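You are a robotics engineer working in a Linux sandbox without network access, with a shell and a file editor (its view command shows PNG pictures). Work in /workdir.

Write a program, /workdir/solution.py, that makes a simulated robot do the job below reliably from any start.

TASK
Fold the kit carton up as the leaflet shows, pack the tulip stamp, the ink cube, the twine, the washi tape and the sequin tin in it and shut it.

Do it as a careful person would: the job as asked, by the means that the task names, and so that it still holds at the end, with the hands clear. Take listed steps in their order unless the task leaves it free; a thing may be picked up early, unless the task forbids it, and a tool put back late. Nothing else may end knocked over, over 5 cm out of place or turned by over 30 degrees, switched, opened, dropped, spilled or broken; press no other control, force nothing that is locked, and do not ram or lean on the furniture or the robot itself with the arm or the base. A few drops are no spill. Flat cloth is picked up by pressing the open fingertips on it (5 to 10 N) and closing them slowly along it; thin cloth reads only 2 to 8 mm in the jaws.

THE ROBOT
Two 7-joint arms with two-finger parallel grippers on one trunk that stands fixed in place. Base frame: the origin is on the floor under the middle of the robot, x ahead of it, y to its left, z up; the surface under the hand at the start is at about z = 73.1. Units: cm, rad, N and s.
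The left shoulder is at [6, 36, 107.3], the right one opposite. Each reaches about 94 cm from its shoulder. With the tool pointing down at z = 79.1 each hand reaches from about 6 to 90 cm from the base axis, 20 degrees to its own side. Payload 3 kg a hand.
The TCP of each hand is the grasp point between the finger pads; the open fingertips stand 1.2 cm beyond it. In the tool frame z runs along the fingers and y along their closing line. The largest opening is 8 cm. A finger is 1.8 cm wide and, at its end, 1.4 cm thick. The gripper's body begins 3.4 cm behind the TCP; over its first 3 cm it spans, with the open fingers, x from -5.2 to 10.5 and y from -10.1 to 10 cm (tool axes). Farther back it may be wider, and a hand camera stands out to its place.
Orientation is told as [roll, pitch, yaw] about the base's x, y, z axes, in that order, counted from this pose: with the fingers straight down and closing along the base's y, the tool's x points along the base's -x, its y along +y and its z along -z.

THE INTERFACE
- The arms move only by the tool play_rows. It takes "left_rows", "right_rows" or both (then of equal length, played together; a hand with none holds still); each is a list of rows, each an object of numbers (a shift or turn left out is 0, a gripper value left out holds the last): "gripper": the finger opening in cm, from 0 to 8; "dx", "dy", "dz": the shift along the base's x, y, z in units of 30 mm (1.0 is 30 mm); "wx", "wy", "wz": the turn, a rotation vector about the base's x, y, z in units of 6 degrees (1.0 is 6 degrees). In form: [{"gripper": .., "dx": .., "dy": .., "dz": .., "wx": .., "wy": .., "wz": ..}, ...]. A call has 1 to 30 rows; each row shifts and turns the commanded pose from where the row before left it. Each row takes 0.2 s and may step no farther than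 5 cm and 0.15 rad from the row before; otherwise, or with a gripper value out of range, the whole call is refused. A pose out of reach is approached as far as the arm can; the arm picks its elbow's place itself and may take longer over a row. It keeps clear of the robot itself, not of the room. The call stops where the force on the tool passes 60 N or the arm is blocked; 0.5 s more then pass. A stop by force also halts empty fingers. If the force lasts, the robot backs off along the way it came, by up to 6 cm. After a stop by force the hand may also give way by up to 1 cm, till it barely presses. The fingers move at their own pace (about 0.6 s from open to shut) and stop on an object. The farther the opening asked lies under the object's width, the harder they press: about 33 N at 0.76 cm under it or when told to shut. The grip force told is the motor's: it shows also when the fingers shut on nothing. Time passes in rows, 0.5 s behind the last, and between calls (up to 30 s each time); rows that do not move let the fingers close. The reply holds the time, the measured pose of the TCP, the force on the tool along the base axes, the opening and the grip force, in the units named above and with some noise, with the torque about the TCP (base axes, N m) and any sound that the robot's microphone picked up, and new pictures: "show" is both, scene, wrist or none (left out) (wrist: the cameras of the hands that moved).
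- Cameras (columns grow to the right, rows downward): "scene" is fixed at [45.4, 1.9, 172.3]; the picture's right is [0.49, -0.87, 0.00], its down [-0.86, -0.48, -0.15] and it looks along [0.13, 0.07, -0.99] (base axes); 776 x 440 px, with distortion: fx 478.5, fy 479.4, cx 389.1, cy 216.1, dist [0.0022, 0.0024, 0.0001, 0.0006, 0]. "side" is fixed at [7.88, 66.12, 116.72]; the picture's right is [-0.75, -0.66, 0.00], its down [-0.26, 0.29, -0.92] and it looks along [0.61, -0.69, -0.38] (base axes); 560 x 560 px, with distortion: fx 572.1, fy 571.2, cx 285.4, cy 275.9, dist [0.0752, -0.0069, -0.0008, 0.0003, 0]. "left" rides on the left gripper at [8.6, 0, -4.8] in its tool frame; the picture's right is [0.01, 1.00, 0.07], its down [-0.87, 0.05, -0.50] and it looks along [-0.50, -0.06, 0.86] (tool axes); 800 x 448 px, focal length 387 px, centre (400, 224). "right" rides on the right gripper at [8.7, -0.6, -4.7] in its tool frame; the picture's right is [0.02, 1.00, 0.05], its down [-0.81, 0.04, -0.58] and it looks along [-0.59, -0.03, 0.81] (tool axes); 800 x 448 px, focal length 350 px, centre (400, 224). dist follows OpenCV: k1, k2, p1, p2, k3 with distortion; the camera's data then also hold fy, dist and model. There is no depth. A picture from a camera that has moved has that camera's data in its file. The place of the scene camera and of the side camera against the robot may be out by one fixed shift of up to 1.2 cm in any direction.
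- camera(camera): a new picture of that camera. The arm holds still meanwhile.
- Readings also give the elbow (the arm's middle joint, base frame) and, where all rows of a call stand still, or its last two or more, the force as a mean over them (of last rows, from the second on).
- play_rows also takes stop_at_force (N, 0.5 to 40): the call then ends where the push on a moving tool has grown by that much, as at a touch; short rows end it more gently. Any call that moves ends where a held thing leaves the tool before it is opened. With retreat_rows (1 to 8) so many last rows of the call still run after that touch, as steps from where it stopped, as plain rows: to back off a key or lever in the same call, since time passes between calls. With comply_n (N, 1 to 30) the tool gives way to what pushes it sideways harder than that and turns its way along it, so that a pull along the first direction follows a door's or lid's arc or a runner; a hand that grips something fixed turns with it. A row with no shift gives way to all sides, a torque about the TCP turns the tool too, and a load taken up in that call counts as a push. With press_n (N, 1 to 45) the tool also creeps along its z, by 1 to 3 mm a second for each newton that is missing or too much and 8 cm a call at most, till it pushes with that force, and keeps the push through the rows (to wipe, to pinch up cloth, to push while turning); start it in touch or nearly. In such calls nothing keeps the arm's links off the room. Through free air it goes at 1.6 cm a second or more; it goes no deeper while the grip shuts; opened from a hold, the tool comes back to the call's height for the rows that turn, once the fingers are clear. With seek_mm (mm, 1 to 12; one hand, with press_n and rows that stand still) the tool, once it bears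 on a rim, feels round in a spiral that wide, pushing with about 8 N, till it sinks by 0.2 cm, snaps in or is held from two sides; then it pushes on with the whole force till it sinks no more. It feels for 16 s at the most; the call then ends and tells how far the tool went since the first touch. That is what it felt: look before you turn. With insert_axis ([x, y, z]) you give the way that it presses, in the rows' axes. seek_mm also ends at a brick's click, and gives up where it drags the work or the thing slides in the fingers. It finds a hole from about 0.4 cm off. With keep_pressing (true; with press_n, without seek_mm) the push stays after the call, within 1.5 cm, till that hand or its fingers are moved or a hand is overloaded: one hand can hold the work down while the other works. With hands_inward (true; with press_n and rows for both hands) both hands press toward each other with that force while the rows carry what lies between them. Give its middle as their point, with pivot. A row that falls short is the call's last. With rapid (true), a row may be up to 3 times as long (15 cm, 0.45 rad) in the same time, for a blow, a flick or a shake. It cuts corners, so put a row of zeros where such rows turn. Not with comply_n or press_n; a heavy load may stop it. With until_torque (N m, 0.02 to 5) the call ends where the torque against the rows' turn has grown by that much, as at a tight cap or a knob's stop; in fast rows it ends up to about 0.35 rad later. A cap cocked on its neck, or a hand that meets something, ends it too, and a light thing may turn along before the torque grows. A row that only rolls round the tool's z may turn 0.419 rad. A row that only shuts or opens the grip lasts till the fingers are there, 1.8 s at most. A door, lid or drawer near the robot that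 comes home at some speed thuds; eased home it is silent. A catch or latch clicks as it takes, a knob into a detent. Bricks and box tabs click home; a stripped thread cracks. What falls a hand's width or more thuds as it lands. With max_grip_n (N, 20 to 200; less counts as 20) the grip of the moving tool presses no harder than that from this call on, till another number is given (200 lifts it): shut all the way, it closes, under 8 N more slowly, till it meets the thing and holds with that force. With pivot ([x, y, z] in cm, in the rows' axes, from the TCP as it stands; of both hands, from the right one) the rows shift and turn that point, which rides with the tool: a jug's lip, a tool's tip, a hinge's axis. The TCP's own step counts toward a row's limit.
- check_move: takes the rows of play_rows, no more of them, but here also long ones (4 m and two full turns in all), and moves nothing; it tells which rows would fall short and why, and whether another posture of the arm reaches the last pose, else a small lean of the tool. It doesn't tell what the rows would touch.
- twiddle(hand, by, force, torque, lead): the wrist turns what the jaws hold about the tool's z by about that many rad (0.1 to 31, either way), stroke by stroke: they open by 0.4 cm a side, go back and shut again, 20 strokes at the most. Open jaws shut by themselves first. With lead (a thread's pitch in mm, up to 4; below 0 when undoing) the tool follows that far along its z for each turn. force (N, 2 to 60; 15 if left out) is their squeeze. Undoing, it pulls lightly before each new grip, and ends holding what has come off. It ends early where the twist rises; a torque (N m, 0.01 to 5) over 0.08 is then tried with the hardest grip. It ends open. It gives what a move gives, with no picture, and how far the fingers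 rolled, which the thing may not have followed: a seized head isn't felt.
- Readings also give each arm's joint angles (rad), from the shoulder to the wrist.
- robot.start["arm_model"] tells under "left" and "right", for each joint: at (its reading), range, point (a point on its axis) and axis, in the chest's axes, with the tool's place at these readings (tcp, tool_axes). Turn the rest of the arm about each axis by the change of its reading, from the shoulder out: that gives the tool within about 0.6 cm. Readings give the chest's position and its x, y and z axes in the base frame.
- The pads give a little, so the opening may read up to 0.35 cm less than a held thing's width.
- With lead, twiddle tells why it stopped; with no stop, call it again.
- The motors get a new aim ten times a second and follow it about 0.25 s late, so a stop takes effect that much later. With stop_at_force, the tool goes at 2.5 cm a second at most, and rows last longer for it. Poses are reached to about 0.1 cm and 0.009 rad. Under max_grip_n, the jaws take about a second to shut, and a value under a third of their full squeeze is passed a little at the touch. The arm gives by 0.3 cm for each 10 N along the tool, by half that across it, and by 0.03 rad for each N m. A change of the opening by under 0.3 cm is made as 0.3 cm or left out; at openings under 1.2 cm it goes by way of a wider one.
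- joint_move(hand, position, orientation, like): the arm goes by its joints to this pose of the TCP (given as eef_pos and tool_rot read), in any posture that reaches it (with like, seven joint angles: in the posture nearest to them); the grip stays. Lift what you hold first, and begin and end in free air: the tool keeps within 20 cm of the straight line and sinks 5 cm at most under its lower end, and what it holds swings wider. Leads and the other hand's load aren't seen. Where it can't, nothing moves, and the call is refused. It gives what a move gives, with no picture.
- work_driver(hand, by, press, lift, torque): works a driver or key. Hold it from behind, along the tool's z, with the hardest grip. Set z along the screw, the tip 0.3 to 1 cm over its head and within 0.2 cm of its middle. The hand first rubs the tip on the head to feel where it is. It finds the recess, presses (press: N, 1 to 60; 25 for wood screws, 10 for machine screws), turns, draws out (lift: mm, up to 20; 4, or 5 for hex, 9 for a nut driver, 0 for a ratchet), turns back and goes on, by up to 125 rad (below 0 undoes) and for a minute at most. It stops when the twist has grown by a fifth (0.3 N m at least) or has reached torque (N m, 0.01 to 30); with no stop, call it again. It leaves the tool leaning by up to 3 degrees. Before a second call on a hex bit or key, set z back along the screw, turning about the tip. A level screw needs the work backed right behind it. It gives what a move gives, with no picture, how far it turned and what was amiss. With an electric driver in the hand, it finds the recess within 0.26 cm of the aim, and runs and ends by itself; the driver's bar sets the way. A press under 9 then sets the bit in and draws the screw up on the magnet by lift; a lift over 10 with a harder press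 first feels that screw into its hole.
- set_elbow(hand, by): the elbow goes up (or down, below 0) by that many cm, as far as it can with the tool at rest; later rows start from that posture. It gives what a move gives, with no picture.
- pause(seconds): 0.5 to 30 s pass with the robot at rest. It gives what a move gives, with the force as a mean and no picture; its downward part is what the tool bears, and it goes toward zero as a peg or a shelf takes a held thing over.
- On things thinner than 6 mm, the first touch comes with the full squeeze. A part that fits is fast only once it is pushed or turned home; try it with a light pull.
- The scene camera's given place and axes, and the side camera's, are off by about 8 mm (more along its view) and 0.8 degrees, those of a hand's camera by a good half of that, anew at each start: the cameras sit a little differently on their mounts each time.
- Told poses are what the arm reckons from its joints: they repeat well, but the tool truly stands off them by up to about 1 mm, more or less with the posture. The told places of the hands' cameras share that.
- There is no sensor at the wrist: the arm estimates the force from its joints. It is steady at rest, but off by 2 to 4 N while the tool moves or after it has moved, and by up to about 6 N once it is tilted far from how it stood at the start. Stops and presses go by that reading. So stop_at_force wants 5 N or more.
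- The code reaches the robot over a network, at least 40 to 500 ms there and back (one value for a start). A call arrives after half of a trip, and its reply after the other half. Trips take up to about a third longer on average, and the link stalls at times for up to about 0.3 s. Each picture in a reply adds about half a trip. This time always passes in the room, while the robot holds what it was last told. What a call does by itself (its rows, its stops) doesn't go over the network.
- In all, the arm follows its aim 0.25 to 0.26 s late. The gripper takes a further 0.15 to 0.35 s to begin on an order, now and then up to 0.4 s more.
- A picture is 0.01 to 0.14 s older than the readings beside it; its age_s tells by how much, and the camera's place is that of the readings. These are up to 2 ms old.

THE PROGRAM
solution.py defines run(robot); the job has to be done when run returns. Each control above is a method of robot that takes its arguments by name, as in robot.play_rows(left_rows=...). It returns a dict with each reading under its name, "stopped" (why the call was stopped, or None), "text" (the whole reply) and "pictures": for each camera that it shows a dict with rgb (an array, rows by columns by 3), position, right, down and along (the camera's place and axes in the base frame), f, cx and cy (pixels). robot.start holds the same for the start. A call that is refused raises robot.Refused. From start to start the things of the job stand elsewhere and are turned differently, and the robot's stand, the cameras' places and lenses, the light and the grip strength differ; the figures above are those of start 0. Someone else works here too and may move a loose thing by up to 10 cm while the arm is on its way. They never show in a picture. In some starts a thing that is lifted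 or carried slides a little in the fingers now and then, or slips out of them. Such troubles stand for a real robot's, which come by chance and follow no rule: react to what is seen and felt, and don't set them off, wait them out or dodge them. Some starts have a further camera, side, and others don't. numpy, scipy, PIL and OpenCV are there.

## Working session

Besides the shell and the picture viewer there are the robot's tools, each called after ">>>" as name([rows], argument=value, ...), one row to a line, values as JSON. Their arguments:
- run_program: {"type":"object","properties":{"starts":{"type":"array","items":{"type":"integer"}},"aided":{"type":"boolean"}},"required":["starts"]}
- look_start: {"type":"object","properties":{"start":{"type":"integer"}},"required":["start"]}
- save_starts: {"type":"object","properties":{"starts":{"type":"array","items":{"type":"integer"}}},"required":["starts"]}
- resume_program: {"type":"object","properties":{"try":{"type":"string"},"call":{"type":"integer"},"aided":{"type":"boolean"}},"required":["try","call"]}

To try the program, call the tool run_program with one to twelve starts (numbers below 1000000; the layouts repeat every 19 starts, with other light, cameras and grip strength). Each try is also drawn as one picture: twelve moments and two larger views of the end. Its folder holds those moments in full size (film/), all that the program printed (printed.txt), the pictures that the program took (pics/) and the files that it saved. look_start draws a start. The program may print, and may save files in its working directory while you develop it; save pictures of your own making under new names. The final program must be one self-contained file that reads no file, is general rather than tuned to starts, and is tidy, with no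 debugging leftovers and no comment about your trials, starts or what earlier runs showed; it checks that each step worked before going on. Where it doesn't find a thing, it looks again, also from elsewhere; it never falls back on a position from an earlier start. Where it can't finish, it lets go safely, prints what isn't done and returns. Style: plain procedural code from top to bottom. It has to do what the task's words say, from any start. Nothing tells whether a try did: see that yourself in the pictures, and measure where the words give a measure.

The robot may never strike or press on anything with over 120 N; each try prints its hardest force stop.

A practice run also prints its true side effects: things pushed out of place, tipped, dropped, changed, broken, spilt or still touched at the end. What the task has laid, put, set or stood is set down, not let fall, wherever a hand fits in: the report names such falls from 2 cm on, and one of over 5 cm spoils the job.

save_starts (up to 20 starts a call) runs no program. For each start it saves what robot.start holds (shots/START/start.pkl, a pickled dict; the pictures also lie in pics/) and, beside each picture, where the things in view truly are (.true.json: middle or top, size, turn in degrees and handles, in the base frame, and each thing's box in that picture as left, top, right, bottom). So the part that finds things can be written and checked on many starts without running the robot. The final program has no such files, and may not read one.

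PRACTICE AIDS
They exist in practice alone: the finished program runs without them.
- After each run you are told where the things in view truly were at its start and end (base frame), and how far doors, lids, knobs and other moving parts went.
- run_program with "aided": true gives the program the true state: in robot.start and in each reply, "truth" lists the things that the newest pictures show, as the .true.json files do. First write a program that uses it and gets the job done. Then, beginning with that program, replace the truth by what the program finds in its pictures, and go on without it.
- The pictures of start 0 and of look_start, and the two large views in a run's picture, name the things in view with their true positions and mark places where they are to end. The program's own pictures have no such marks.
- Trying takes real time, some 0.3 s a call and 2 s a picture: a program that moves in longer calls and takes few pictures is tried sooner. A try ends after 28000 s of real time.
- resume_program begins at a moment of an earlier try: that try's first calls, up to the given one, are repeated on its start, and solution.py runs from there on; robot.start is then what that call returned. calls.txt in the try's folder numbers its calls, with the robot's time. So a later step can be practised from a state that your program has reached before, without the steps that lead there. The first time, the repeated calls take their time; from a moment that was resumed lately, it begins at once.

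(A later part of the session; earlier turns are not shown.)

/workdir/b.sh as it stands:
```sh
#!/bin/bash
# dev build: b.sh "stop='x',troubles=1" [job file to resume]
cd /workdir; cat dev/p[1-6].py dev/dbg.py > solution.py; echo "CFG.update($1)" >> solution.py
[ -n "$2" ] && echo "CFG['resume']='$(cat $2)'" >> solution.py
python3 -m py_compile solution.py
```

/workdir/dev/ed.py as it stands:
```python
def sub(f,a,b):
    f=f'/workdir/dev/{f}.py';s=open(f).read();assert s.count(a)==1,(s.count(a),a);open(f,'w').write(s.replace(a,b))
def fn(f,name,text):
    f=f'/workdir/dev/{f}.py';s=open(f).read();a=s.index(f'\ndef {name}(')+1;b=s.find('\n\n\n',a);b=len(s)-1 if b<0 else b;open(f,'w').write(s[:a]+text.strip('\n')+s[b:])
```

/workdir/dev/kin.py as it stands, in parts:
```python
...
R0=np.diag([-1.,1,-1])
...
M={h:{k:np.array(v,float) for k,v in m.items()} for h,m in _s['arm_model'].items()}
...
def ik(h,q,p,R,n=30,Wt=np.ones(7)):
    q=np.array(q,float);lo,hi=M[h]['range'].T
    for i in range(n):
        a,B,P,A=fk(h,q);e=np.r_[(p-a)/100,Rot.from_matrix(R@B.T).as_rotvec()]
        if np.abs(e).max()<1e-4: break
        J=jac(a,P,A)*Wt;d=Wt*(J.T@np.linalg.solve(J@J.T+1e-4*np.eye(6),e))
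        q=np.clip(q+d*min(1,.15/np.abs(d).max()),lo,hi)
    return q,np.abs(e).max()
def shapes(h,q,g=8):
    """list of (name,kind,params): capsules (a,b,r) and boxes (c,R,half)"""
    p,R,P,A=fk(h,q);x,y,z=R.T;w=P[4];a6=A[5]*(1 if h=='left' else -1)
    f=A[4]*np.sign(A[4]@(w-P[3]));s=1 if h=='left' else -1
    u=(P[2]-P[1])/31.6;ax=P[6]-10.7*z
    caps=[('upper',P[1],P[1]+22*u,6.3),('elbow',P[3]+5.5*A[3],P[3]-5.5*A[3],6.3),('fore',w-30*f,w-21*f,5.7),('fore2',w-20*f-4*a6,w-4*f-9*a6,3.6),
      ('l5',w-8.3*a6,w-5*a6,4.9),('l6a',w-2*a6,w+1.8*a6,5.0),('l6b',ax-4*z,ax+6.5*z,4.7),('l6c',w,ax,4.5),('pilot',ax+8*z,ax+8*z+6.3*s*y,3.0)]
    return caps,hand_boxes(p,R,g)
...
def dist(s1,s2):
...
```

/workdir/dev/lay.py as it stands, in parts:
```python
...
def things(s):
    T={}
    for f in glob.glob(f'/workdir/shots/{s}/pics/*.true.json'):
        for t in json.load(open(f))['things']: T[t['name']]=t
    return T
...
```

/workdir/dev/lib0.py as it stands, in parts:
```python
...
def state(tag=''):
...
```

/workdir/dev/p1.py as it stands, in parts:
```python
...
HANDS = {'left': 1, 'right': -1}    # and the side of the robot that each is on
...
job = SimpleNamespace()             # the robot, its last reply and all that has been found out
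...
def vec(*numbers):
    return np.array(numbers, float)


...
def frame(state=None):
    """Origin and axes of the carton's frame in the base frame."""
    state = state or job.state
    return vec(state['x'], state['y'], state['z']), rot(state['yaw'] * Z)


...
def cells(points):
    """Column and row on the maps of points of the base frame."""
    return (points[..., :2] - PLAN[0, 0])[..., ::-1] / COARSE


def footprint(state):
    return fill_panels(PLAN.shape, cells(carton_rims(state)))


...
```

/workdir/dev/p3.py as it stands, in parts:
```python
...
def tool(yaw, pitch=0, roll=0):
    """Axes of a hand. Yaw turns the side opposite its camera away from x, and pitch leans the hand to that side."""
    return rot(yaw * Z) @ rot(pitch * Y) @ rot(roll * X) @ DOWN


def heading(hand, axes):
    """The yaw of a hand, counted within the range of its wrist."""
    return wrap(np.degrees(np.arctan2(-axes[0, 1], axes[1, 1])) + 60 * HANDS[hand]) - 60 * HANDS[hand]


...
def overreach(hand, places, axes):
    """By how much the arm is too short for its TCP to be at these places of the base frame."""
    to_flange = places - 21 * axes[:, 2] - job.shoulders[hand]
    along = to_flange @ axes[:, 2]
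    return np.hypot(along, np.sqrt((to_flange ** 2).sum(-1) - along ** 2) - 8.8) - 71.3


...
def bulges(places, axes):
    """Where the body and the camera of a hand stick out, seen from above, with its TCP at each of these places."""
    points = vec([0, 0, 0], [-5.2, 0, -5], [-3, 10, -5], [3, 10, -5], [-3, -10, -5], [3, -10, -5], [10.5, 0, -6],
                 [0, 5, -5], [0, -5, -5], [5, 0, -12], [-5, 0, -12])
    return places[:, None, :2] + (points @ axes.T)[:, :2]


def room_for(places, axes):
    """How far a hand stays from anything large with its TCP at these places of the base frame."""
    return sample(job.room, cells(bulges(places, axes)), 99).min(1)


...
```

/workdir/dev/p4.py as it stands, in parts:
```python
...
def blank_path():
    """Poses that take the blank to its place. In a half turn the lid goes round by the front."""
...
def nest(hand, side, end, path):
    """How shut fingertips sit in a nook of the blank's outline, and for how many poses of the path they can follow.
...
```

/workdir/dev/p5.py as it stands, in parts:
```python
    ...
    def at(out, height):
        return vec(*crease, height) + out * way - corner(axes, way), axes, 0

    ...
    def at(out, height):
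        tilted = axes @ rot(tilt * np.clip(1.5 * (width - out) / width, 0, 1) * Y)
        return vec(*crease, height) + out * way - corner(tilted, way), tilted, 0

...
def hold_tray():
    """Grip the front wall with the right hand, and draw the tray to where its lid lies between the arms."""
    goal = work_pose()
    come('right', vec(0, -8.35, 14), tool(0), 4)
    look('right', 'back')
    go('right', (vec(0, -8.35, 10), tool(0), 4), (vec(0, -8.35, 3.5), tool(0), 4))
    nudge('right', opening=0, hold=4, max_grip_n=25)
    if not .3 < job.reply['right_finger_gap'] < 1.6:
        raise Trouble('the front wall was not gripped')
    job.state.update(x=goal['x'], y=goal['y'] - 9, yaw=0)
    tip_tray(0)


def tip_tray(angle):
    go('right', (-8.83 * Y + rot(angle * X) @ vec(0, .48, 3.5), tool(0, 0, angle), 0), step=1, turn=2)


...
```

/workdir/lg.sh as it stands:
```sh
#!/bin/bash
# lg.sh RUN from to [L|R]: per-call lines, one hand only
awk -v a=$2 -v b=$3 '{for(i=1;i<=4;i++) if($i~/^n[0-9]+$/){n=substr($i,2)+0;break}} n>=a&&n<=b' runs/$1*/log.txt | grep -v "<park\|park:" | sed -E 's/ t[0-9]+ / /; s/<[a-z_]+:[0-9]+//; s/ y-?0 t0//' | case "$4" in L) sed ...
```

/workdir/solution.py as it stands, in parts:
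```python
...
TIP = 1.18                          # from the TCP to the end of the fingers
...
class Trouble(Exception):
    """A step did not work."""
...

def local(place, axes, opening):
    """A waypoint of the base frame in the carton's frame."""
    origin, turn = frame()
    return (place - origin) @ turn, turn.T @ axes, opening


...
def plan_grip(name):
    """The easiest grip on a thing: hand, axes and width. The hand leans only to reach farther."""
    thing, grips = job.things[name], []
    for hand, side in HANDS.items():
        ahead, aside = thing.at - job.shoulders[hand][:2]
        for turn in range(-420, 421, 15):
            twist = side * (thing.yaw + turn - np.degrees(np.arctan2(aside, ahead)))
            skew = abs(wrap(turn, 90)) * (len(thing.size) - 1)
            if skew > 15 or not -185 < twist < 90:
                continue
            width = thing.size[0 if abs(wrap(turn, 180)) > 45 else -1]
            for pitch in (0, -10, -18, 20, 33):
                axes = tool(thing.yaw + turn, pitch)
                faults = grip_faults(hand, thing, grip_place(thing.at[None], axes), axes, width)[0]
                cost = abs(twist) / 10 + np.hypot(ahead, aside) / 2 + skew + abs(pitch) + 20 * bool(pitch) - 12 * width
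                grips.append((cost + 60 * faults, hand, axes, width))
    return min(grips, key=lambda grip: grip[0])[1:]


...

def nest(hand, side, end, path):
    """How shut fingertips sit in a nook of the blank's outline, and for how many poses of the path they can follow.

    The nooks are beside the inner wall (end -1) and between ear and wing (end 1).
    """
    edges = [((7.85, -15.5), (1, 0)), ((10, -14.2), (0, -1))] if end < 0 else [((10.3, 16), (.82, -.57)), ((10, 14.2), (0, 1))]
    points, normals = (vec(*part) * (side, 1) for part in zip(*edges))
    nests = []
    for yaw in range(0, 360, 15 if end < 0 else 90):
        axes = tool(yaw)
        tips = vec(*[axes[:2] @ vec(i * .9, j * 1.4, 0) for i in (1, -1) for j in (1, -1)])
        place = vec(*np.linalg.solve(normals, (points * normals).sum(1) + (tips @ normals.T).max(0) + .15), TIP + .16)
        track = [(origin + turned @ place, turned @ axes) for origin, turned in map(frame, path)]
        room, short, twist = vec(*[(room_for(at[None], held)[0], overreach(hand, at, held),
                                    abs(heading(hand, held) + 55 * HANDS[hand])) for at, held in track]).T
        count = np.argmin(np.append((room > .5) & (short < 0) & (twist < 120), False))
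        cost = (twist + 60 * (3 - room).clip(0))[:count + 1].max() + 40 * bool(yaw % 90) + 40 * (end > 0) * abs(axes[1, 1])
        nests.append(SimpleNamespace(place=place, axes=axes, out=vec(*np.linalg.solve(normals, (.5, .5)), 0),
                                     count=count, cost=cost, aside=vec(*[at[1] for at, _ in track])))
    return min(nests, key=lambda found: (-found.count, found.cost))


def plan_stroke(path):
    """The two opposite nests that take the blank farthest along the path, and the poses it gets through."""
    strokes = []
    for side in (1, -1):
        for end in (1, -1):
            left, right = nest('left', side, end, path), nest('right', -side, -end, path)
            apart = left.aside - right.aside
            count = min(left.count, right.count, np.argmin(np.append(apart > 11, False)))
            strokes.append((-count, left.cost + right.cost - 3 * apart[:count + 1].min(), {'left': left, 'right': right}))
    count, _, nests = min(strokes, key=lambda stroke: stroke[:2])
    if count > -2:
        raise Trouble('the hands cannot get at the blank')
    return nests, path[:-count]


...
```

```bash
cd /workdir && ./lg.sh 061_start81 622 760 | sed -E 's/ (ink|tuli|wash|twin|sequ) ?\[[^]]*\]?t?[0-9]*//g' | cut -c1-220
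```

```text
STEP 12 shut n626 at 52.22,-10.73,0.52,72.17
look n628 is_shut seen224 err[0.16,-0.03] y0.5 ns=87 fs=90 nfe=86 ffe=92 nbe=92 fbe=91 fro=91 top=82 inn=98 bac=45 lid=20 nw=103 fw=97 fla=58
look n630 is_shut seen130 err[0.18,10.53] y0.3 bac=90 lid=92 fla=88
  n631 travel:523 L[-11.65,72.65,33.84] F[-1,3,1] g8.0 R[-0.05,-10.00,17.99] F[1,-1,1] g8.0 C[-0.2,0.0,0.2] y-1 t0 ns=90 fs=90
look n633 is_shut seen216 err[0.00,0.05] y0.2 bac=44 lid=21 fla=58
  n634 lift:495 L[-11.96,72.49,33.84] F[-1,3,0] g8.0 R[0.18,-10.09,22.01] F[1,0,-1] g8.0 C[-0.0,-0.1,0.2]
  n635 travel:523 L[-11.96,72.49,33.84] F[-0,3,0] g8.0 R[-0.02,-8.38,14.02] F[1,0,0] g4.0 C[-0.0,-0.1,0.2] nbe=91 fbe=90
look n637 hold_tray seen181 err[-0.03,0.02] y0.3
  n638 hold_tray:1168 L[-11.83,72.54,33.85] F[-1,3,0] g8.0 R[0.01,-8.33,3.60] F[0,-1,6] g4.0 C[0.1,-0.0,0.2] nfe=90
  n639 hold_tray:1169 L[-11.83,72.54,33.84] F[-0,3,0] g8.0 R[-0.04,-8.37,3.61] F[-0,-0,3] g0.96 C[0.2,-0.0,0.2]
  n640 tip_tray:1177 L[-11.99,62.85,33.84] F[-1,2,0] g8.0 R[-0.05,-8.43,3.62] F[0,-2,2] g0.96 C[0.2,-0.1,0.2] bac=43 twin
  n641 shut:1307 L[-11.99,62.84,33.84] F[-1,2,0] g8.0 R[-0.06,-8.44,3.61] F[-0,-1,2] g2.96 C[0.3,0.2,0.2]
  n642 lift:495 L[-11.98,62.84,33.84] F[-1,3,1] g8.0 R[-0.07,-8.46,21.98] F[1,1,-0] g2.96 C[0.3,0.2,0.2] nw=97
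  n643 travel:523 L[-11.98,62.85,33.84] F[-1,3,1] g8.0 R[-0.02,-10.00,18.00] F[1,-0,-0] g8.0 C[0.3,0.2,0.2]
look n645 shut seen245 err[-0.06,0.01] y-0.1
  n646 travel:523 L[-0.01,44.04,22.03] F[-1,2,1] g8.0 R[-0.25,-10.26,18.01] F[1,-0,-1] g8.0 C[0.1,-0.0,0.2] fla=58
  n647 shut:1312 L[0.02,41.53,10.00] F[-2,3,-1] g8.0 R[-0.25,-10.25,18.01] F[1,-1,-1] g8.0 C[0.1,-0.0,0.2]
  n648 shut:1313 L[0.02,41.53,10.02] F[-2,2,-1] g8.0 R[-0.00,-11.83,4.28] F[2,0,-1] g8.0 C[0.1,-0.0,0.2]
  n649 shut:1314 L[0.02,41.52,10.02] F[-2,2,-1] g8.0 R[-0.05,-10.18,4.30] F[4,-2,-2] g8.0 C[0.1,0.1,0.2]
  n650 shut:1315 L[-0.05,28.17,5.64] F[-1,4,-1] g8.0 R[-0.04,-10.20,4.31] F[3,-2,-2] g8.0 C[0.1,0.1,0.2] lid=19 fw=97
  n651 shut:1316 L[-0.03,7.74,19.63] F[-0,3,-0] g8.0 R[-0.04,-10.20,4.31] F[3,-1,-1] g8.0 C[0.1,0.1,0.2] lid=29
  n652 shut:1317 L[0.06,5.77,10.28] F[-1,3,0] g8.0 R[-0.04,-10.21,4.30] F[3,-2,-1] g8.0 C[0.1,0.1,0.2] bac=90 lid=46
  n653 shut:1318 L[0.00,5.20,9.61] F[-1,4,1] g8.0 R[-0.05,-10.22,4.31] F[3,-2,-1] g8.0 C[0.1,0.1,0.2] lid=56
  n654 shut:1319 L[0.00,5.20,9.61] F[-1,4,1] g8.0 R[-0.01,-15.52,7.26] F[2,0,-3] g8.0 C[0.1,-0.2,0.2]
  n655 shut:1320 L[0.01,4.65,8.86] F[-0,5,1] g8.0 R[0.00,-15.52,7.26] F[2,0,-3] g8.0 C[0.1,-0.4,0.2] lid=64
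  n656 shut:1323 L[0.00,4.66,8.86] F[-0,4,0] g8.0 R[-0.04,-6.65,14.49] F[1,-2,-0] g4.4 C[0.1,-0.6,0.2]
  n657 shut:1325 L[0.00,4.63,8.83] F[-1,4,-2] g8.0 R[-0.09,-6.69,10.50] F[0,-1,1] g4.4 C[0.1,0.3,0.2] lid=72
  n658 shut:1326 L[-0.03,10.32,4.39] F[-1,3,1] g8.0 R[-0.08,-6.71,10.52] F[1,-1,1] g4.4 C[0.1,0.1,0.2] fla=60
  n659 shut:1328 L[-0.03,10.33,4.40] F[-1,5,1] g8.0 R[-0.06,-5.94,9.91] F[1,-4,0] g4.44 C[0.1,0.1,0.2] lid=74 fla=80
  n660 shut:1328 L[-0.01,10.44,4.40] F[-1,7,0] g8.0 R[-0.05,-5.25,9.67] F[2,-6,1] g4.46 C[0.1,0.1,0.2] bac=88 lid=76 fla=97
  n661 shut:1328 L[0.00,10.44,4.39] F[-1,7,1] g8.0 R[-0.03,-5.57,7.74] F[2,-4,1] g4.46 C[0.2,-0.0,0.2] nbe=89 lid=86 fla=91
  n662 shut:1329 L[-0.05,10.27,4.36] F[-0,3,0] g8.0 R[-0.01,-5.47,7.71] F[2,-1,0] g7.96 C[0.2,-0.2,0.2]
  n663 shut:1331 L[-0.04,10.27,4.37] F[-1,3,0] g8.0 R[-0.05,-7.74,6.25] F[-0,-1,1] g7.96 C[0.2,-0.2,0.2] lid=92 fla=87
  n664 dwell:424 L[-0.04,10.27,4.37] F[-0,3,1] g8.0 R[-0.05,-7.74,6.25] F[-0,-1,1] g7.96 C[0.2,-0.2,0.2]
  n665 lift:495 L[-0.03,10.27,4.36] F[-0,3,-0] g8.0 R[-0.03,-7.74,18.02] F[1,-0,-1] g7.96 C[0.2,-0.2,0.2]
  n666 shut:1335 L[-0.00,17.45,12.03] F[-1,2,-1] g8.0 R[-0.03,-7.73,18.00] F[1,-0,-1] g7.96 C[0.2,-0.2,0.2]
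  n667 lift:495 L[-0.03,17.44,22.03] F[-2,2,-1] g8.0 R[-0.03,-7.73,18.00] F[1,-0,-1] g7.96 C[0.2,-0.2,0.2]
  n670 lift:495 L[-12.39,62.59,33.86] F[0,1,0] g8.0 R[-0.02,-7.77,22.01] F[1,1,-1] g7.96 C[0.2,-0.2,0.2]
look n674 is_shut seen162 err[0.10,-0.04] y0.1 bac=86
look n676 is_shut seen181 err[0.13,-0.05] y-0.1 lid=88 fla=88
  n677 travel:523 L[-12.63,62.84,33.86] F[-1,3,1] g8.0 R[-0.04,-9.93,17.96] F[0,1,-0] g7.96 C[-0.1,0.0,0.2]
look n679 is_shut seen150 err[-0.07,0.02] y-0.1
  n680 lift:495 L[-12.44,62.78,33.86] F[-1,3,1] g8.0 R[0.14,-9.99,21.98] F[1,-0,-3] g7.96 C[0.1,-0.0,0.2]
END 681 1899.4
```

```bash
cd /workdir/dev && python3 - <<'F'
from ed import *
sub('p5','(vec(0, -8.35, 3.5), tool(0), 4))','(vec(0, -8.35, 3.7), tool(0), 4))')
sub('p5','vec(0, .48, 3.5)','vec(0, .48, 3.7)')
F
cd /workdir; ./b.sh ""; cat > dev/t_nest.py <<'F'
exec(open('/workdir/dev/rv.py').read().split("if __name__")[0])
def loadjob(f):
    _,_,saved=pickle.loads(zlib.decompress(base64.b64decode(open(f).read())));vars(job).update(saved)
loadjob(sys.argv[1])
path=blank_path();print([round(path[-1][k],1) for k in('x','y','yaw')],job.table)
im=np.dstack([np.uint8(job.bare)*90,np.uint8(footprint(job.state))*120,np.uint8(job.room<0)*200]);K=6
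im=cv2.resize(im,None,fx=K,fy=K,interpolation=0)
for hand in HANDS:
  for side in(1,-1):
    for end in(1,-1):
        n=nest(hand,side,end,path);o,A=frame();at=o+A@n.place;held=A@n.axes
        print(hand,side,end,n.count,round(n.cost),at.round(1),'room',room_for(at[None],held).round(1),'reach',overreach(hand,at,held).round(1),'yaw',round(heading(hand,held)),[round(float(room_for(at[None],A@tool(y))[0]),1) for y in range(0,360,30)] if hand=='right' else '')
        if hand=='right' and end<0:
            for p in cells(bulges(at[None],held))[0]: cv2.circle(im,tuple(int(v*K) for v in p),4,(255,255,255),-1)
cv2.imwrite('/workdir/v/o.png',im[::-1,::-1][150:1000,300:1600])
F
python3 dev/t_nest.py runs/059_start68/job01_152.b64; ls runs/059_start68/pics | tail -4
```

```text
[np.float64(59.2), np.float64(-3.7), np.float64(357.2)] namespace(corner=array([49.72254957, 33.92204967]), axes=array([[ 0.9953962 , -0.09584575],
       [-0.09584575, -0.9953962 ]]), yaw=np.float64(-5.5))
left 1 1 0 68 [78.8 -5.7 74.5] room [2.8] reach 4.7 yaw -112 
left 1 -1 0 194 [ 64.8 -33.   74.5] room [0.7] reach 11.4 yaw -112 
left -1 1 21 57 [56.6  3.4 74.5] room [25.9] reach -18.6 yaw -112 
left -1 -1 21 52 [ 47.7 -26.5  74.5] room [7.2] reach -3.9 yaw -22 
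right 1 1 5 23 [78.8 -5.7 74.5] room [2.8] reach -0.3 yaw 68 [7.6, 7.6, 4.2, 2.8, 2.9, 4.0, 3.1, 3.1, 4.2, 2.8, 2.9, 4.0]
right 1 -1 0 304 [ 64.8 -33.   74.5] room [0.7] reach -19.8 yaw -112 [-4.9, -4.8, -3.0, -4.6, -4.2, -4.4, -4.9, -4.8, -3.0, 0.7, -0.8, -4.4]
right -1 1 21 32 [56.6  3.4 74.5] room [25.9] reach -14.7 yaw 68 [28.6, 28.7, 27.4, 25.9, 25.9, 26.5, 26.2, 25.5, 27.4, 25.9, 25.9, 26.5]
right -1 -1 21 32 [ 47.4 -25.8  74.5] room [3.2] reach -35.4 yaw 68 [7.7, 3.5, 3.6, 3.2, 5.7, 2.5, 5.8, 3.5, 3.6, 3.2, 8.3, 7.7]
184_scene.json
184_scene.png
186_scene.json
186_scene.png
```

View /workdir/v/o.png

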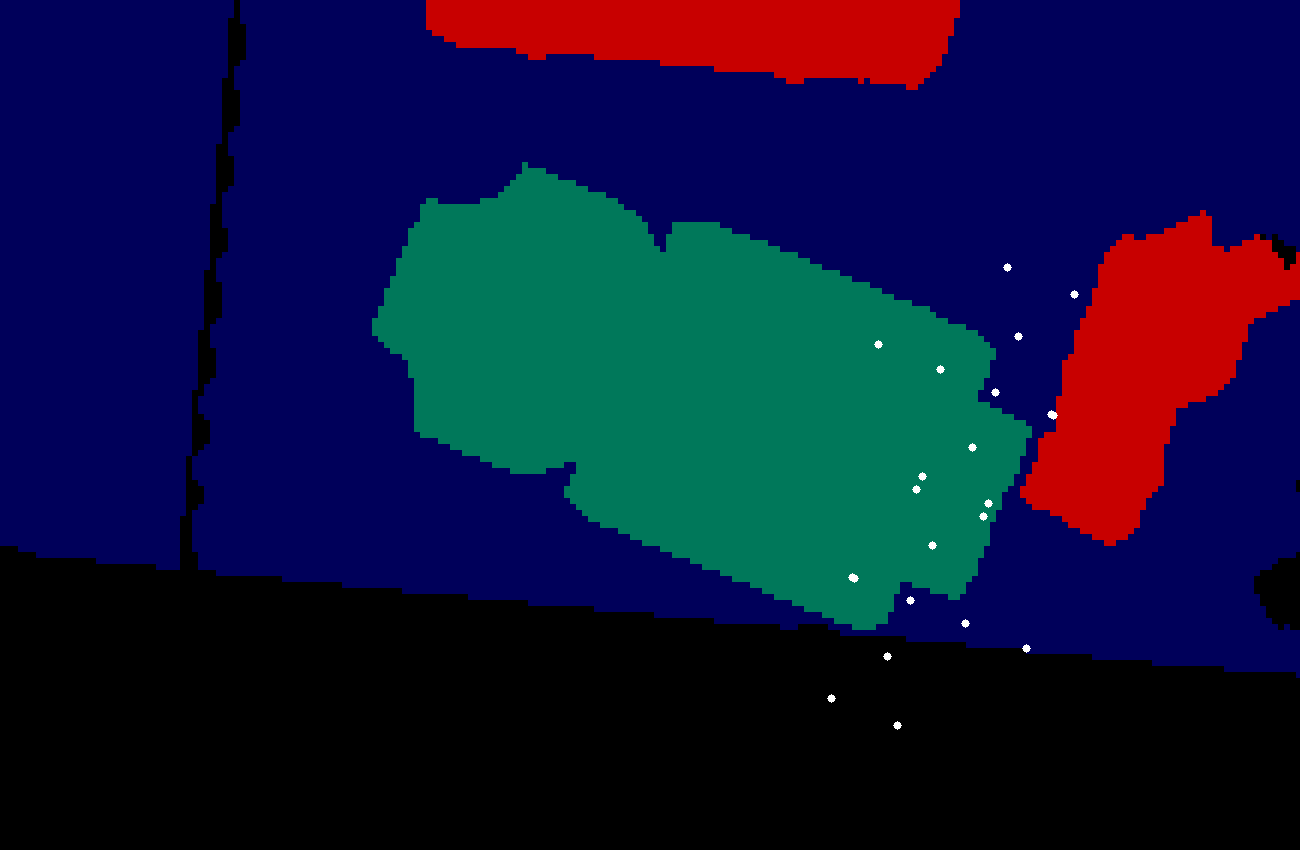

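```bash
cd /workdir && cat dev/kin.py | head -60; python3 - <<'F'
import sys;sys.path[:0]=['/workdir/dev']
from kin import *
print(M['right']['range'].round(2).T)
F
```

```text
import numpy as np,pickle,json
from scipy.spatial.transform import Rotation as Rot
R0=np.diag([-1.,1,-1])
_s=pickle.load(open('/workdir/shots/13/start.pkl','rb'))
M={h:{k:np.array(v,float) for k,v in m.items()} for h,m in _s['arm_model'].items()}
CH=np.array([0,0,107.3])
def rod(a,t):
    K=np.array([[0,-a[2],a[1]],[a[2],0,-a[0]],[-a[1],a[0],0]]);return np.eye(3)+np.sin(t)*K+(1-np.cos(t))*K@K
def fk(h,q):
    m=M[h];R=np.eye(3);t=CH.copy();P=[];A=[]
    for i in range(7):
        a=m['axis'][i]/np.linalg.norm(m['axis'][i]);p=m['point'][i]
        P.append(R@p+t);A.append(R@a)
        Q=rod(a,q[i]-m['at'][i]);t=t+R@(p-Q@p);R=R@Q
    return R@m['tcp']+t,R@m['tool_axes'].T,np.array(P),np.array(A)
def jac(p,P,A): return np.vstack([np.cross(A,p-P).T/100,A.T])
def ik(h,q,p,R,n=30,Wt=np.ones(7)):
    q=np.array(q,float);lo,hi=M[h]['range'].T
    for i in range(n):
        a,B,P,A=fk(h,q);e=np.r_[(p-a)/100,Rot.from_matrix(R@B.T).as_rotvec()]
        if np.abs(e).max()<1e-4: break
        J=jac(a,P,A)*Wt;d=Wt*(J.T@np.linalg.solve(J@J.T+1e-4*np.eye(6),e))
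        q=np.clip(q+d*min(1,.15/np.abs(d).max()),lo,hi)
    return q,np.abs(e).max()
def shapes(h,q,g=8):
    """list of (name,kind,params): capsules (a,b,r) and boxes (c,R,half)"""
    p,R,P,A=fk(h,q);x,y,z=R.T;w=P[4];a6=A[5]*(1 if h=='left' else -1)
    f=A[4]*np.sign(A[4]@(w-P[3]));s=1 if h=='left' else -1
    u=(P[2]-P[1])/31.6;ax=P[6]-10.7*z
    caps=[('upper',P[1],P[1]+22*u,6.3),('elbow',P[3]+5.5*A[3],P[3]-5.5*A[3],6.3),('fore',w-30*f,w-21*f,5.7),('fore2',w-20*f-4*a6,w-4*f-9*a6,3.6),
      ('l5',w-8.3*a6,w-5*a6,4.9),('l6a',w-2*a6,w+1.8*a6,5.0),('l6b',ax-4*z,ax+6.5*z,4.7),('l6c',w,ax,4.5),('pilot',ax+8*z,ax+8*z+6.3*s*y,3.0)]
    return caps,hand_boxes(p,R,g)
CR=Rot.from_euler('y',-32,degrees=True).as_matrix()
def hand_boxes(p,R,g):
    I=np.eye(3)
    b=[('body',(0,0,-4.4),I,(2.1,10.1,1.0)),('body2',(0,0,-8.2),I,(2.9,10.0,2.8)),('bbox',(-4.1,0,-5.4),I,(1.1,1.75,2.0)),('cam',(9.2,0,-5.9),CR,(1.4,1.6,1.3)),('rod',(5.6,0,-7.4),Rot.from_euler('y',-22,degrees=True).as_matrix(),(3,.5,.5))]
    for s in(1,-1):
        b+=[('tip',(0,s*(g/2+.7),.3),I,(.9,.7,.9)),('fing',(0,s*(g/2+1.5),-2),I,(1.05,1.1,1.4))]
    return [(n,p+R@np.array(c,float),R@Q,np.array(hf)) for n,c,Q,hf in b]
_G={}
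def bpts(b):
    n,c,R,hf=b;k=tuple(hf)
    if k not in _G:
        ax=[np.linspace(-t,t,int(np.ceil(2*t/1.0))+1) for t in hf]
        g=np.stack(np.meshgrid(*ax),-1).reshape(-1,3);_G[k]=g[(np.abs(np.abs(g)-hf)<1e-6).sum(1)>=2]
    return c+_G[k]@R.T
def bsd(b,X):
    d=np.abs((X-b[1])@b[2])-b[3];return np.linalg.norm(np.maximum(d,0),axis=1)+np.minimum(d.max(1),0)
def cloud(sh):
    caps,boxes=sh;X=[];r=[];N=[]
    for n,a,b,rr in caps:
        k=int(np.linalg.norm(a-b)/1.5)+2;X.append(np.linspace(a,b,k));r+=[rr]*k;N+=[n]*k
    for b in boxes:
        q=bpts(b);X.append(q);r+=[0]*len(q);N+=[b[0]]*len(q)
    return np.vstack(X),np.array(r),N
def dist(s1,s2):
    best=(99,'','')
    for k,(a,b) in enumerate(((s1,s2),(s2,s1))):
        X,r,N=cloud(a)
        for o in b[0]+b[1]:
[[-2.86 -1.73 -2.86  0.1  -2.86 -0.58 -3.65]
 [ 2.86  1.73  2.86  3.04  2.86  3.12  2.08]]
```

```bash
cd /workdir && python3 - <<'F'
import sys;sys.path[:0]=['/workdir/dev']
from kin import *
for h,p in(('right',(64.8,-33,74.5)),('left',(64.8,33,74.5))):
  for sgn in(-1,1):
    q=np.array([-.19,-.54,-.23,2.62,-.14,1.05,-.32]);p0=np.array([40,52*np.sign(p[1]),106.])
    for f in np.linspace(0,1,20): q,e=ik(h,q,p0+f*(np.array(p)-p0),R0)
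    for y in range(0,260,5):
        q,e=ik(h,q,np.array(p),Rot.from_euler('z',sgn*y,degrees=True).as_matrix()@R0)
        if y%20==0 and y>80: print(h,sgn*y,q.round(2),round(e,4))
        if e>.01: break
F
```

```text
right -100 [ 0.44  0.74 -0.36  2.    0.52  0.5   1.45] 0.0
right -120 [ 0.5   0.76 -0.42  1.99  0.6   0.52  1.75] 0.0
right -140 [ 0.56  0.78 -0.48  1.98  0.67  0.55  2.05] 0.0
right 100 [-0.26  0.72  0.29  2.   -0.42  0.47 -1.41] 0.0
right 120 [-0.33  0.73  0.35  2.   -0.5   0.49 -1.71] 0.0
right 140 [-0.39  0.75  0.41  1.99 -0.59  0.52 -2.  ] 0.0
right 160 [-0.45  0.77  0.47  1.98 -0.66  0.54 -2.3 ] 0.0
right 180 [-0.51  0.8   0.53  1.97 -0.74  0.57 -2.61] 0.0
right 200 [-0.56  0.82  0.58  1.97 -0.8   0.6  -2.92] 0.0
right 220 [-0.61  0.85  0.64  1.96 -0.87  0.63 -3.24] 0.0
right 240 [-0.66  0.88  0.69  1.95 -0.92  0.66 -3.55] 0.0
left -100 [-0.26  0.72  0.29  2.   -0.42  0.48 -1.41] 0.0
left -120 [-0.33  0.73  0.35  2.   -0.5   0.49 -1.71] 0.0
left -140 [-0.39  0.75  0.41  1.99 -0.59  0.52 -2.  ] 0.0
left -160 [-0.45  0.77  0.47  1.98 -0.66  0.54 -2.3 ] 0.0
left -180 [-0.51  0.8   0.53  1.97 -0.74  0.57 -2.61] 0.0
left -200 [-0.56  0.82  0.58  1.97 -0.8   0.6  -2.92] 0.0
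left -220 [-0.61  0.85  0.64  1.96 -0.87  0.63 -3.24] 0.0
left -240 [-0.66  0.88  0.69  1.95 -0.92  0.66 -3.55] 0.0
left 100 [ 0.44  0.74 -0.36  2.    0.52  0.5   1.45] 0.0
left 120 [ 0.5   0.76 -0.42  1.99  0.6   0.52  1.75] 0.0
left 140 [ 0.56  0.78 -0.48  1.98  0.67  0.55  2.05] 0.0
```

```bash
cd /workdir && ls jobs | head -50; cat dev/lay.py | head -20; python3 - <<'F'
import sys,os;sys.path[:0]=['/workdir/dev']
import numpy as np
from lay import things
for l in range(19):
    T={}
    for k in(l,l+19,l+38):
        if os.path.exists(f'/workdir/shots/{k}'): T.update(things(k))
    c=T['kit carton'];print(l,c['centre'][:2],c['yaw'],[(k[6:12],T[k]['centre'][:2],T[k]['yaw'],T[k]['size']) for k in('wall rack','model window wall') if k in T])
F
```

```text
start16
start38
start39
start40
start41
start42
start43
start44
start45
start46
start47
import json,numpy as np,glob
def things(s):
    T={}
    for f in glob.glob(f'/workdir/shots/{s}/pics/*.true.json'):
        for t in json.load(open(f))['things']: T[t['name']]=t
    return T
if __name__=='__main__':
  for s in range(19):
    T=things(s);c=T['kit carton'];a=np.radians(c['yaw']);R=np.array([[np.cos(a),np.sin(a)],[-np.sin(a),np.cos(a)]])
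    print(s,c['centre'],c['yaw'],*[np.round(R@(np.array(T[k]['centre'][:2])-c['centre'][:2])).astype(int).tolist() if k in T else None for k in('tulip stamp','ink cube','twine','washi tape','sequin tin')])
0 [57.8, 1.0] -15.0 [('window', [72.2, -33.1], -4.0, [19.9, 0.6, 11.5])]
1 [62.2, -19.7] 13.0 [('window', [72.6, -43.1], 26.0, [19.8, 0.6, 11.4])]
2 [51.3, -2.3] -19.0 [('window', [64.6, -45.5], 9.0, [19.4, 0.6, 11.2])]
3 [52.2, 5.3] 34.0 [('ack', [60.9, -44.3], -100.0, [9.5, 23.8, 2.6]), ('window', [63.6, -42.4], -10.0, [19.6, 0.6, 11.3])]
4 [53.5, -10.4] -5.0 [('window', [56.4, -45.1], 44.0, [20.2, 0.6, 11.6])]
5 [53.2, 5.5] -42.0 [('ack', [52.1, -45.3], -99.0, [9.9, 24.7, 2.7]), ('window', [54.9, -43.2], -9.0, [20.4, 0.6, 11.7])]
6 [47.5, -15.3] 38.0 [('window', [50.3, -41.0], 12.0, [20.1, 0.6, 11.6])]
7 [50.5, -9.0] 36.0 [('ack', [64.9, -45.1], -92.0, [9.7, 24.2, 2.6]), ('window', [67.4, -42.7], -2.0, [19.9, 0.6, 11.5])]
8 [55.6, -7.4] -3.0 [('window', [71.7, -41.4], 26.0, [19.5, 0.6, 11.2])]
9 [60.9, -11.0] 0.0 [('window', [61.0, -42.1], -12.0, [20.2, 0.6, 11.7])]
10 [62.2, -15.5] 2.0 [('ack', [60.4, -45.3], -81.0, [9.6, 23.9, 2.6]), ('window', [62.4, -42.5], 9.0, [19.7, 0.6, 11.4])]
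11 [62.0, -15.2] -22.0 [('ack', [64.7, -43.9], -109.0, [9.3, 23.4, 2.5]), ('window', [67.7, -42.4], -19.0, [19.3, 0.6, 11.1])]
12 [48.6, -9.0] -5.0 [('ack', [53.7, -50.4], -74.0, [9.5, 23.8, 2.6]), ('window', [55.3, -47.5], 16.0, [19.6, 0.6, 11.3])]
13 [57.2, -1.3] -9.0 []
14 [56.4, -1.9] -24.0 [('window', [70.3, -32.4], -9.0, [20.4, 0.6, 11.7])]
15 [60.9, -8.4] -10.0 [('ack', [64.4, -36.7], -94.0, [9.7, 24.3, 2.6]), ('window', [67.0, -34.5], -4.0, [20.0, 0.6, 11.5])]
16 [61.0, 16.9] -171.0 [('window', [65.7, -30.7], 34.0, [20.5, 0.6, 11.8])]
17 [59.1, -3.4] 37.0 [('window', [73.0, -40.3], -12.0, [19.4, 0.6, 11.2])]
18 [48.1, 4.8] -5.0 [('window', [51.3, -33.3], 48.0, [20.1, 0.6, 11.6])]
```

```bash
cd /workdir/dev && python3 - <<'F'
from ed import *
fn('p4','nest','''
def nest(hand, side, end, path):
    """How shut fingertips sit in a nook of the blank's outline, and for how many poses of the path they can follow.

    The nooks are beside the inner wall (end -1) and between ear and wing (end 1).
    """
    if end < 0:
        points, normals = vec((7.85, -15.5), (10, -14.2)), vec((1, 0), (0, -1))
        stances = [(yaw, 0) for yaw in range(0, 360, 15)] + [(270, -15), (90 - 90 * side, -15)]
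    else:
        points, normals = vec((10.3, 16), (10, 14.2)), vec((.82, -.57), (0, 1))
        stances = [(yaw, 0) for yaw in range(0, 360, 90)]
    points, normals, nests = points * (side, 1), normals * (side, 1), []
    for yaw, pitch in stances:
        axes = tool(yaw, pitch)
        tips = vec(*[axes @ vec(i * .9, j * 1.4, TIP) for i in (1, -1) for j in (1, -1)])
        offsets = (points * normals).sum(1) - (tips[:, :2] @ normals.T).min(0) + .15
        place = vec(*np.linalg.solve(normals, offsets), .16 - tips[:, 2].min())
        track = [(origin + turned @ place, turned @ axes) for origin, turned in map(frame, path)]
        room, short, turn, twist = vec(*[(room_for(at[None], held)[0], overreach(hand, at, held), heading(hand, held),
                                          wrist_twist(hand, at, heading(hand, held))) for at, held in track]).T
        fine = (room > .5) & (short < 0) & (abs(turn - turn[0]) < 270) & (abs(twist + 50) < 170)
        count = np.argmin(np.append(fine, False))
        cost = (abs(twist + 50) + 60 * (3 - room).clip(0))[:count + 1].max()
        cost += 40 * (bool(yaw % 90 or pitch) + (end > 0) * abs(axes[1, 1]))
        nests.append(SimpleNamespace(place=place, axes=axes, out=vec(*np.linalg.solve(normals, (.5, .5)), 0),
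                                     count=count, cost=cost, aside=vec(*[at[1] for at, _ in track])))
    return min(nests, key=lambda found: (-found.count, found.cost))
''')
sub('p3','''def local(place''','''def wrist_twist(hand, at, yaw):
    """How far the wrist is turned outward when the hand has this yaw at this point of the base frame."""
    ahead, aside = at[:2] - job.shoulders[hand][:2]
    return HANDS[hand] * (yaw - np.degrees(np.arctan2(aside, ahead)))


def local(place''')
sub('p4','''        ahead, aside = thing.at - job.shoulders[hand][:2]
''','''        distance = np.linalg.norm(thing.at - job.shoulders[hand][:2])
''')
sub('p4','twist = side * (thing.yaw + turn - np.degrees(np.arctan2(aside, ahead)))','twist = wrist_twist(hand, thing.at, thing.yaw + turn)')
sub('p4','np.hypot(ahead, aside) / 2','distance / 2')
F
cd /workdir; cp solution.py /tmp/old_solution.py; ./b.sh ""; ls jobs/* | head -30; ls runs/*/job01_*.b64 | awk -F'[/_]' '{print $2"_"$3}' | sort -u | tr '\n' ' '
```

```text
jobs/start16:
j.b64

jobs/start38:
j.b64

jobs/start39:
j.b64

jobs/start40:
j.b64

jobs/start41:
j.b64

jobs/start42:
j.b64

jobs/start43:
j.b64

jobs/start44:
j.b64

jobs/start45:
j.b64

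jobs/start46:
j.b64

044_start16 045_start51 045_start57 046_start51 046_start57 053_start54 053_start58 053_start59 053_start60 053_start68 058_start54 058_start58 058_start59 058_start68 059_start54 059_start68 059_start76 059_start80 059_start81 059_start82 
```

```bash
cd /workdir && cat > dev/t_nest2.py <<'F'
import sys,glob
exec(open(sys.argv[1]).read())
def loadjob(f):
    _,_,saved=pickle.loads(zlib.decompress(base64.b64decode(open(f).read())));vars(job).update(saved)
F={}
for f in sorted(glob.glob('/workdir/jobs/*/j.b64'))+[min(glob.glob(d+'/job01_*'),key=lambda f:int(f.split('_')[-1][:-4])) for d in sorted(glob.glob('/workdir/runs/0[4-9]*')) if glob.glob(d+'/job01_*')]:
    F[int(f.split('start')[1].split('/')[0])%19]=f
rng=np.random.default_rng(0)
for l,f in sorted(F.items()):
    loadjob(f);s0=job.state;out=[]
    def sim():
        o=''
        for k in range(7):
            path=blank_path()
            if abs(path[-1]['yaw'] - path[0]['yaw']) < 4 and np.linalg.norm(frame(path[-1])[0] - frame()[0]) < 1.3: return o
            try: nests,path=plan_stroke(path)
            except Trouble: return o+'FAIL'
            o+=f"[{len(path)} "+' '.join(f"{h[0]}({n.place[0]:.0f},{n.place[1]:.0f}){heading(h,frame()[1]@n.axes):.0f}{'*'*bool(n.axes[2,2]>-.99)}" for h,n in nests.items())+']';job.state=path[-1]
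        return o+'FAIL7'
    print(l,sim(),end=' ');n=0
    while n<12:
        job.state={**s0,'x':s0['x']+rng.uniform(-4,4),'y':s0['y']+rng.uniform(-15,10),'yaw':s0['yaw']+rng.uniform(-30,30)}
        if job.room[footprint(job.state)>0].min()<.5: continue
        n+=1;p=[round(job.state[k]) for k in('x','y','yaw')];r=sim()
        if 'FAIL' in r: print('\n    ',p,r,end='')
    print()
F
export OMP_NUM_THREADS=1 OPENBLAS_NUM_THREADS=1; python3 dev/t_nest2.py /tmp/old_solution.py > /tmp/a.txt & python3 dev/t_nest2.py solution.py; wait; echo; grep -c FAIL /tmp/a.txt; grep -v '^ ' /tmp/a.txt
```

```text
0 [21 l(-12,15)-105 r(9,-15)75] 
1 [21 l(12,15)-78 r(-10,-16)87] 
2 [21 l(-12,15)-110 r(9,-15)70] 
3 [21 l(-12,15)-56 r(9,-15)124] 
     [52, 15, 50] [5 l(12,16)50 r(-9,-15)140]FAIL
     [56, 13, 49] FAIL
4 [21 l(12,15)-95 r(-9,-15)85] 
5 [21 l(-12,15)-132 r(9,-15)48] 
6 FAIL 
     [49, -16, 58] FAIL
     [45, -16, 50] FAIL
7 [21 l(12,15)-54 r(-9,-15)126] 
     [54, -17, 55] FAIL
8 [21 l(-12,15)-93 r(9,-15)87] 
9 [21 l(-12,15)-90 r(9,-15)90] 
11 [21 l(-12,15)-112 r(9,-15)-112*] 
     [64, -15, 327] FAIL
13 [21 l(-12,15)-99 r(9,-15)81] 
16 [6 l(-9,-16)39 r(12,15)99][11 l(9,-15)53* r(-12,16)143][21 l(12,15)-17 r(-9,-16)73] 

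14
0 [21 l(-12,15)-105 r(9,-15)75] 
1 [21 l(12,15)-78 r(-10,-16)87] 
2 [21 l(-12,15)-110 r(9,-15)70] 
3 [21 l(-12,15)-56 r(9,-16)34] 
4 [21 l(12,15)-95 r(-9,-15)85] 
5 [21 l(-12,15)-132 r(9,-15)48] 
6 [21 l(-12,15)-52 r(9,-16)38] 
7 [21 l(12,15)-54 r(-9,-16)36] 
8 [21 l(12,15)-93 r(-9,-15)87] 
9 [21 l(-12,15)-90 r(9,-15)90] 
11 FAIL 
13 [21 l(-12,15)-99 r(9,-15)81] 
16 [6 l(-9,-16)39 r(12,15)99][8 l(9,-15)53 r(-12,16)143][4 l(9,-15)4 r(-12,16)94][21 l(12,15)-10 r(-9,-16)50] 
```

```bash
cd /workdir && cat > dev/t_arms.py <<'F'
import sys;sys.path[:0]=['/workdir/dev']
from kin import *
rng=np.random.default_rng(1);S={'left':np.array([6,36.]),'right':np.array([6,-36.])};out=[]
while len(out)<260:
    c=np.array([rng.uniform(42,64),rng.uniform(-18,18)]);a=rng.uniform(-25,205);d=18.5*np.array([np.cos(np.radians(a)),np.sin(np.radians(a))])
    if 40<a<140: continue
    P={'left':c+d,'right':c-d};sh={};ok=True
    for h,s in(('left',1),('right',-1)):
        b=np.degrees(np.arctan2(*(P[h]-S[h])[::-1]));y=b+s*rng.uniform(-150,90)
        q=np.array([-.19,-.54,-.23,2.62,-.14,1.05,-.32]);p0=np.array([40,52*s,106.]);p=np.r_[P[h],74.5]
        for f in np.linspace(0,1,12): q,e=ik(h,q,p0+f*(p-p0),Rot.from_euler('z',f*y,degrees=True).as_matrix()@R0)
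        ok&=e<.003;sh[h]=shapes(h,q,0)
    if not ok: continue
    seg=min(np.linalg.norm(np.linspace(S[h],P[h],20)-P[o],axis=1).min() for h,o in(('left','right'),('right','left')))
    out.append((dist(sh['left'],sh['right'])[0],2*d[1],seg))
out=np.array(out)
for k,name in((1,'apart'),(2,'seg')):
    print(name,[(t,round(out[out[:,k]>t,0].min(),1),int((out[:,k]>t).sum())) for t in range(0,22,2)])
F
python3 dev/t_arms.py | sed 's/np.float64//g'
```

```text
apart [(0, (4.4), 176), (2, (6.0), 168), (4, (6.4), 152), (6, (6.4), 138), (8, (9.3), 126), (10, (9.3), 113), (12, (10.9), 97), (14, (12.3), 80), (16, (12.3), 65), (18, (12.3), 51), (20, (12.4), 33)]
seg [(0, (-0.4), 260), (2, (2.2), 255), (4, (2.2), 249), (6, (2.2), 238), (8, (2.2), 229), (10, (4.1), 216), (12, (4.1), 207), (14, (4.4), 195), (16, (6.4), 174), (18, (8.8), 158), (20, (10.0), 137)]
```

```bash
cd /workdir/dev && python3 - <<'F'
from ed import *
sub('p4','apart > 11','apart > 5')
F
cd /workdir; ./b.sh ""; export OMP_NUM_THREADS=1 OPENBLAS_NUM_THREADS=1; python3 dev/t_nest2.py solution.py
```

```text
0 [21 l(-12,15)-105 r(9,-15)75] 
1 [21 l(12,15)-78 r(-10,-16)87] 
2 [21 l(-12,15)-110 r(9,-15)70] 
3 [21 l(-12,15)-56 r(9,-15)124] 
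     [56, 13, 49] FAIL
4 [21 l(12,15)-95 r(-9,-15)85] 
5 [21 l(-12,15)-132 r(9,-15)48] 
6 [21 l(-12,15)-52 r(9,-15)128] 
     [49, -16, 58] FAIL
     [45, -16, 50] FAIL
7 [21 l(12,15)-54 r(-9,-15)126] 
     [54, -17, 55] FAIL
8 [21 l(-12,15)-93 r(9,-15)87] 
9 [21 l(-12,15)-90 r(9,-15)90] 
11 [21 l(-12,15)-112 r(9,-15)-112*] 
     [64, -15, 327] FAIL
13 [21 l(-12,15)-99 r(9,-15)81] 
16 [6 l(-9,-16)39 r(12,15)99][11 l(9,-15)53* r(-12,16)143][21 l(12,15)-17 r(-9,-16)73] 
```

```bash
cd /workdir/dev && python3 - <<'F'
from ed import *
fn('p4','plan_stroke','''
def plan_stroke(path):
    """The two nests on opposite sides that take the blank farthest along the path, and the poses it gets through."""
    for pairs, least in ((((1, -1), (-1, 1)), 5), (((1, 1),), 12)):
        strokes = []
        for side in (1, -1):
            for ends in pairs:
                nests = {'left': nest('left', side, ends[0], path), 'right': nest('right', -side, ends[1], path)}
                apart = nests['left'].aside - nests['right'].aside
                count = min(*[n.count for n in nests.values()], np.argmin(np.append(apart > least, False)))
                strokes.append((count, 3 * apart[:count + 1].min() - sum(n.cost for n in nests.values()), nests))
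        count, _, nests = max(strokes, key=lambda stroke: stroke[:2])
        if count > 1:
            return nests, path[:count]
    raise Trouble('the hands cannot get at the blank')
''')
F
cd /workdir; ./b.sh "troubles=4"; export OMP_NUM_THREADS=1 OPENBLAS_NUM_THREADS=1; python3 dev/t_nest2.py solution.py
```

```text
0 [21 l(-12,15)-105 r(9,-15)75] 
1 [21 l(12,15)-78 r(-10,-16)87] 
2 [21 l(-12,15)-110 r(9,-15)70] 
3 [21 l(-12,15)-56 r(9,-15)124] 
     [56, 13, 49] FAIL
4 [21 l(12,15)-95 r(-9,-15)85] 
5 [21 l(-12,15)-132 r(9,-15)48] 
6 [21 l(-12,15)-52 r(9,-15)128] 
7 [21 l(12,15)-54 r(-9,-15)126] 
8 [21 l(-12,15)-93 r(9,-15)87] 
9 [21 l(-12,15)-90 r(9,-15)90] 
11 [21 l(-12,15)-112 r(9,-15)-112*] 
     [64, -15, 327] FAIL
13 [21 l(-12,15)-99 r(9,-15)81] 
16 [6 l(-9,-16)39 r(12,15)99][11 l(9,-15)53* r(-12,16)143][21 l(12,15)-17 r(-9,-16)73] 
```

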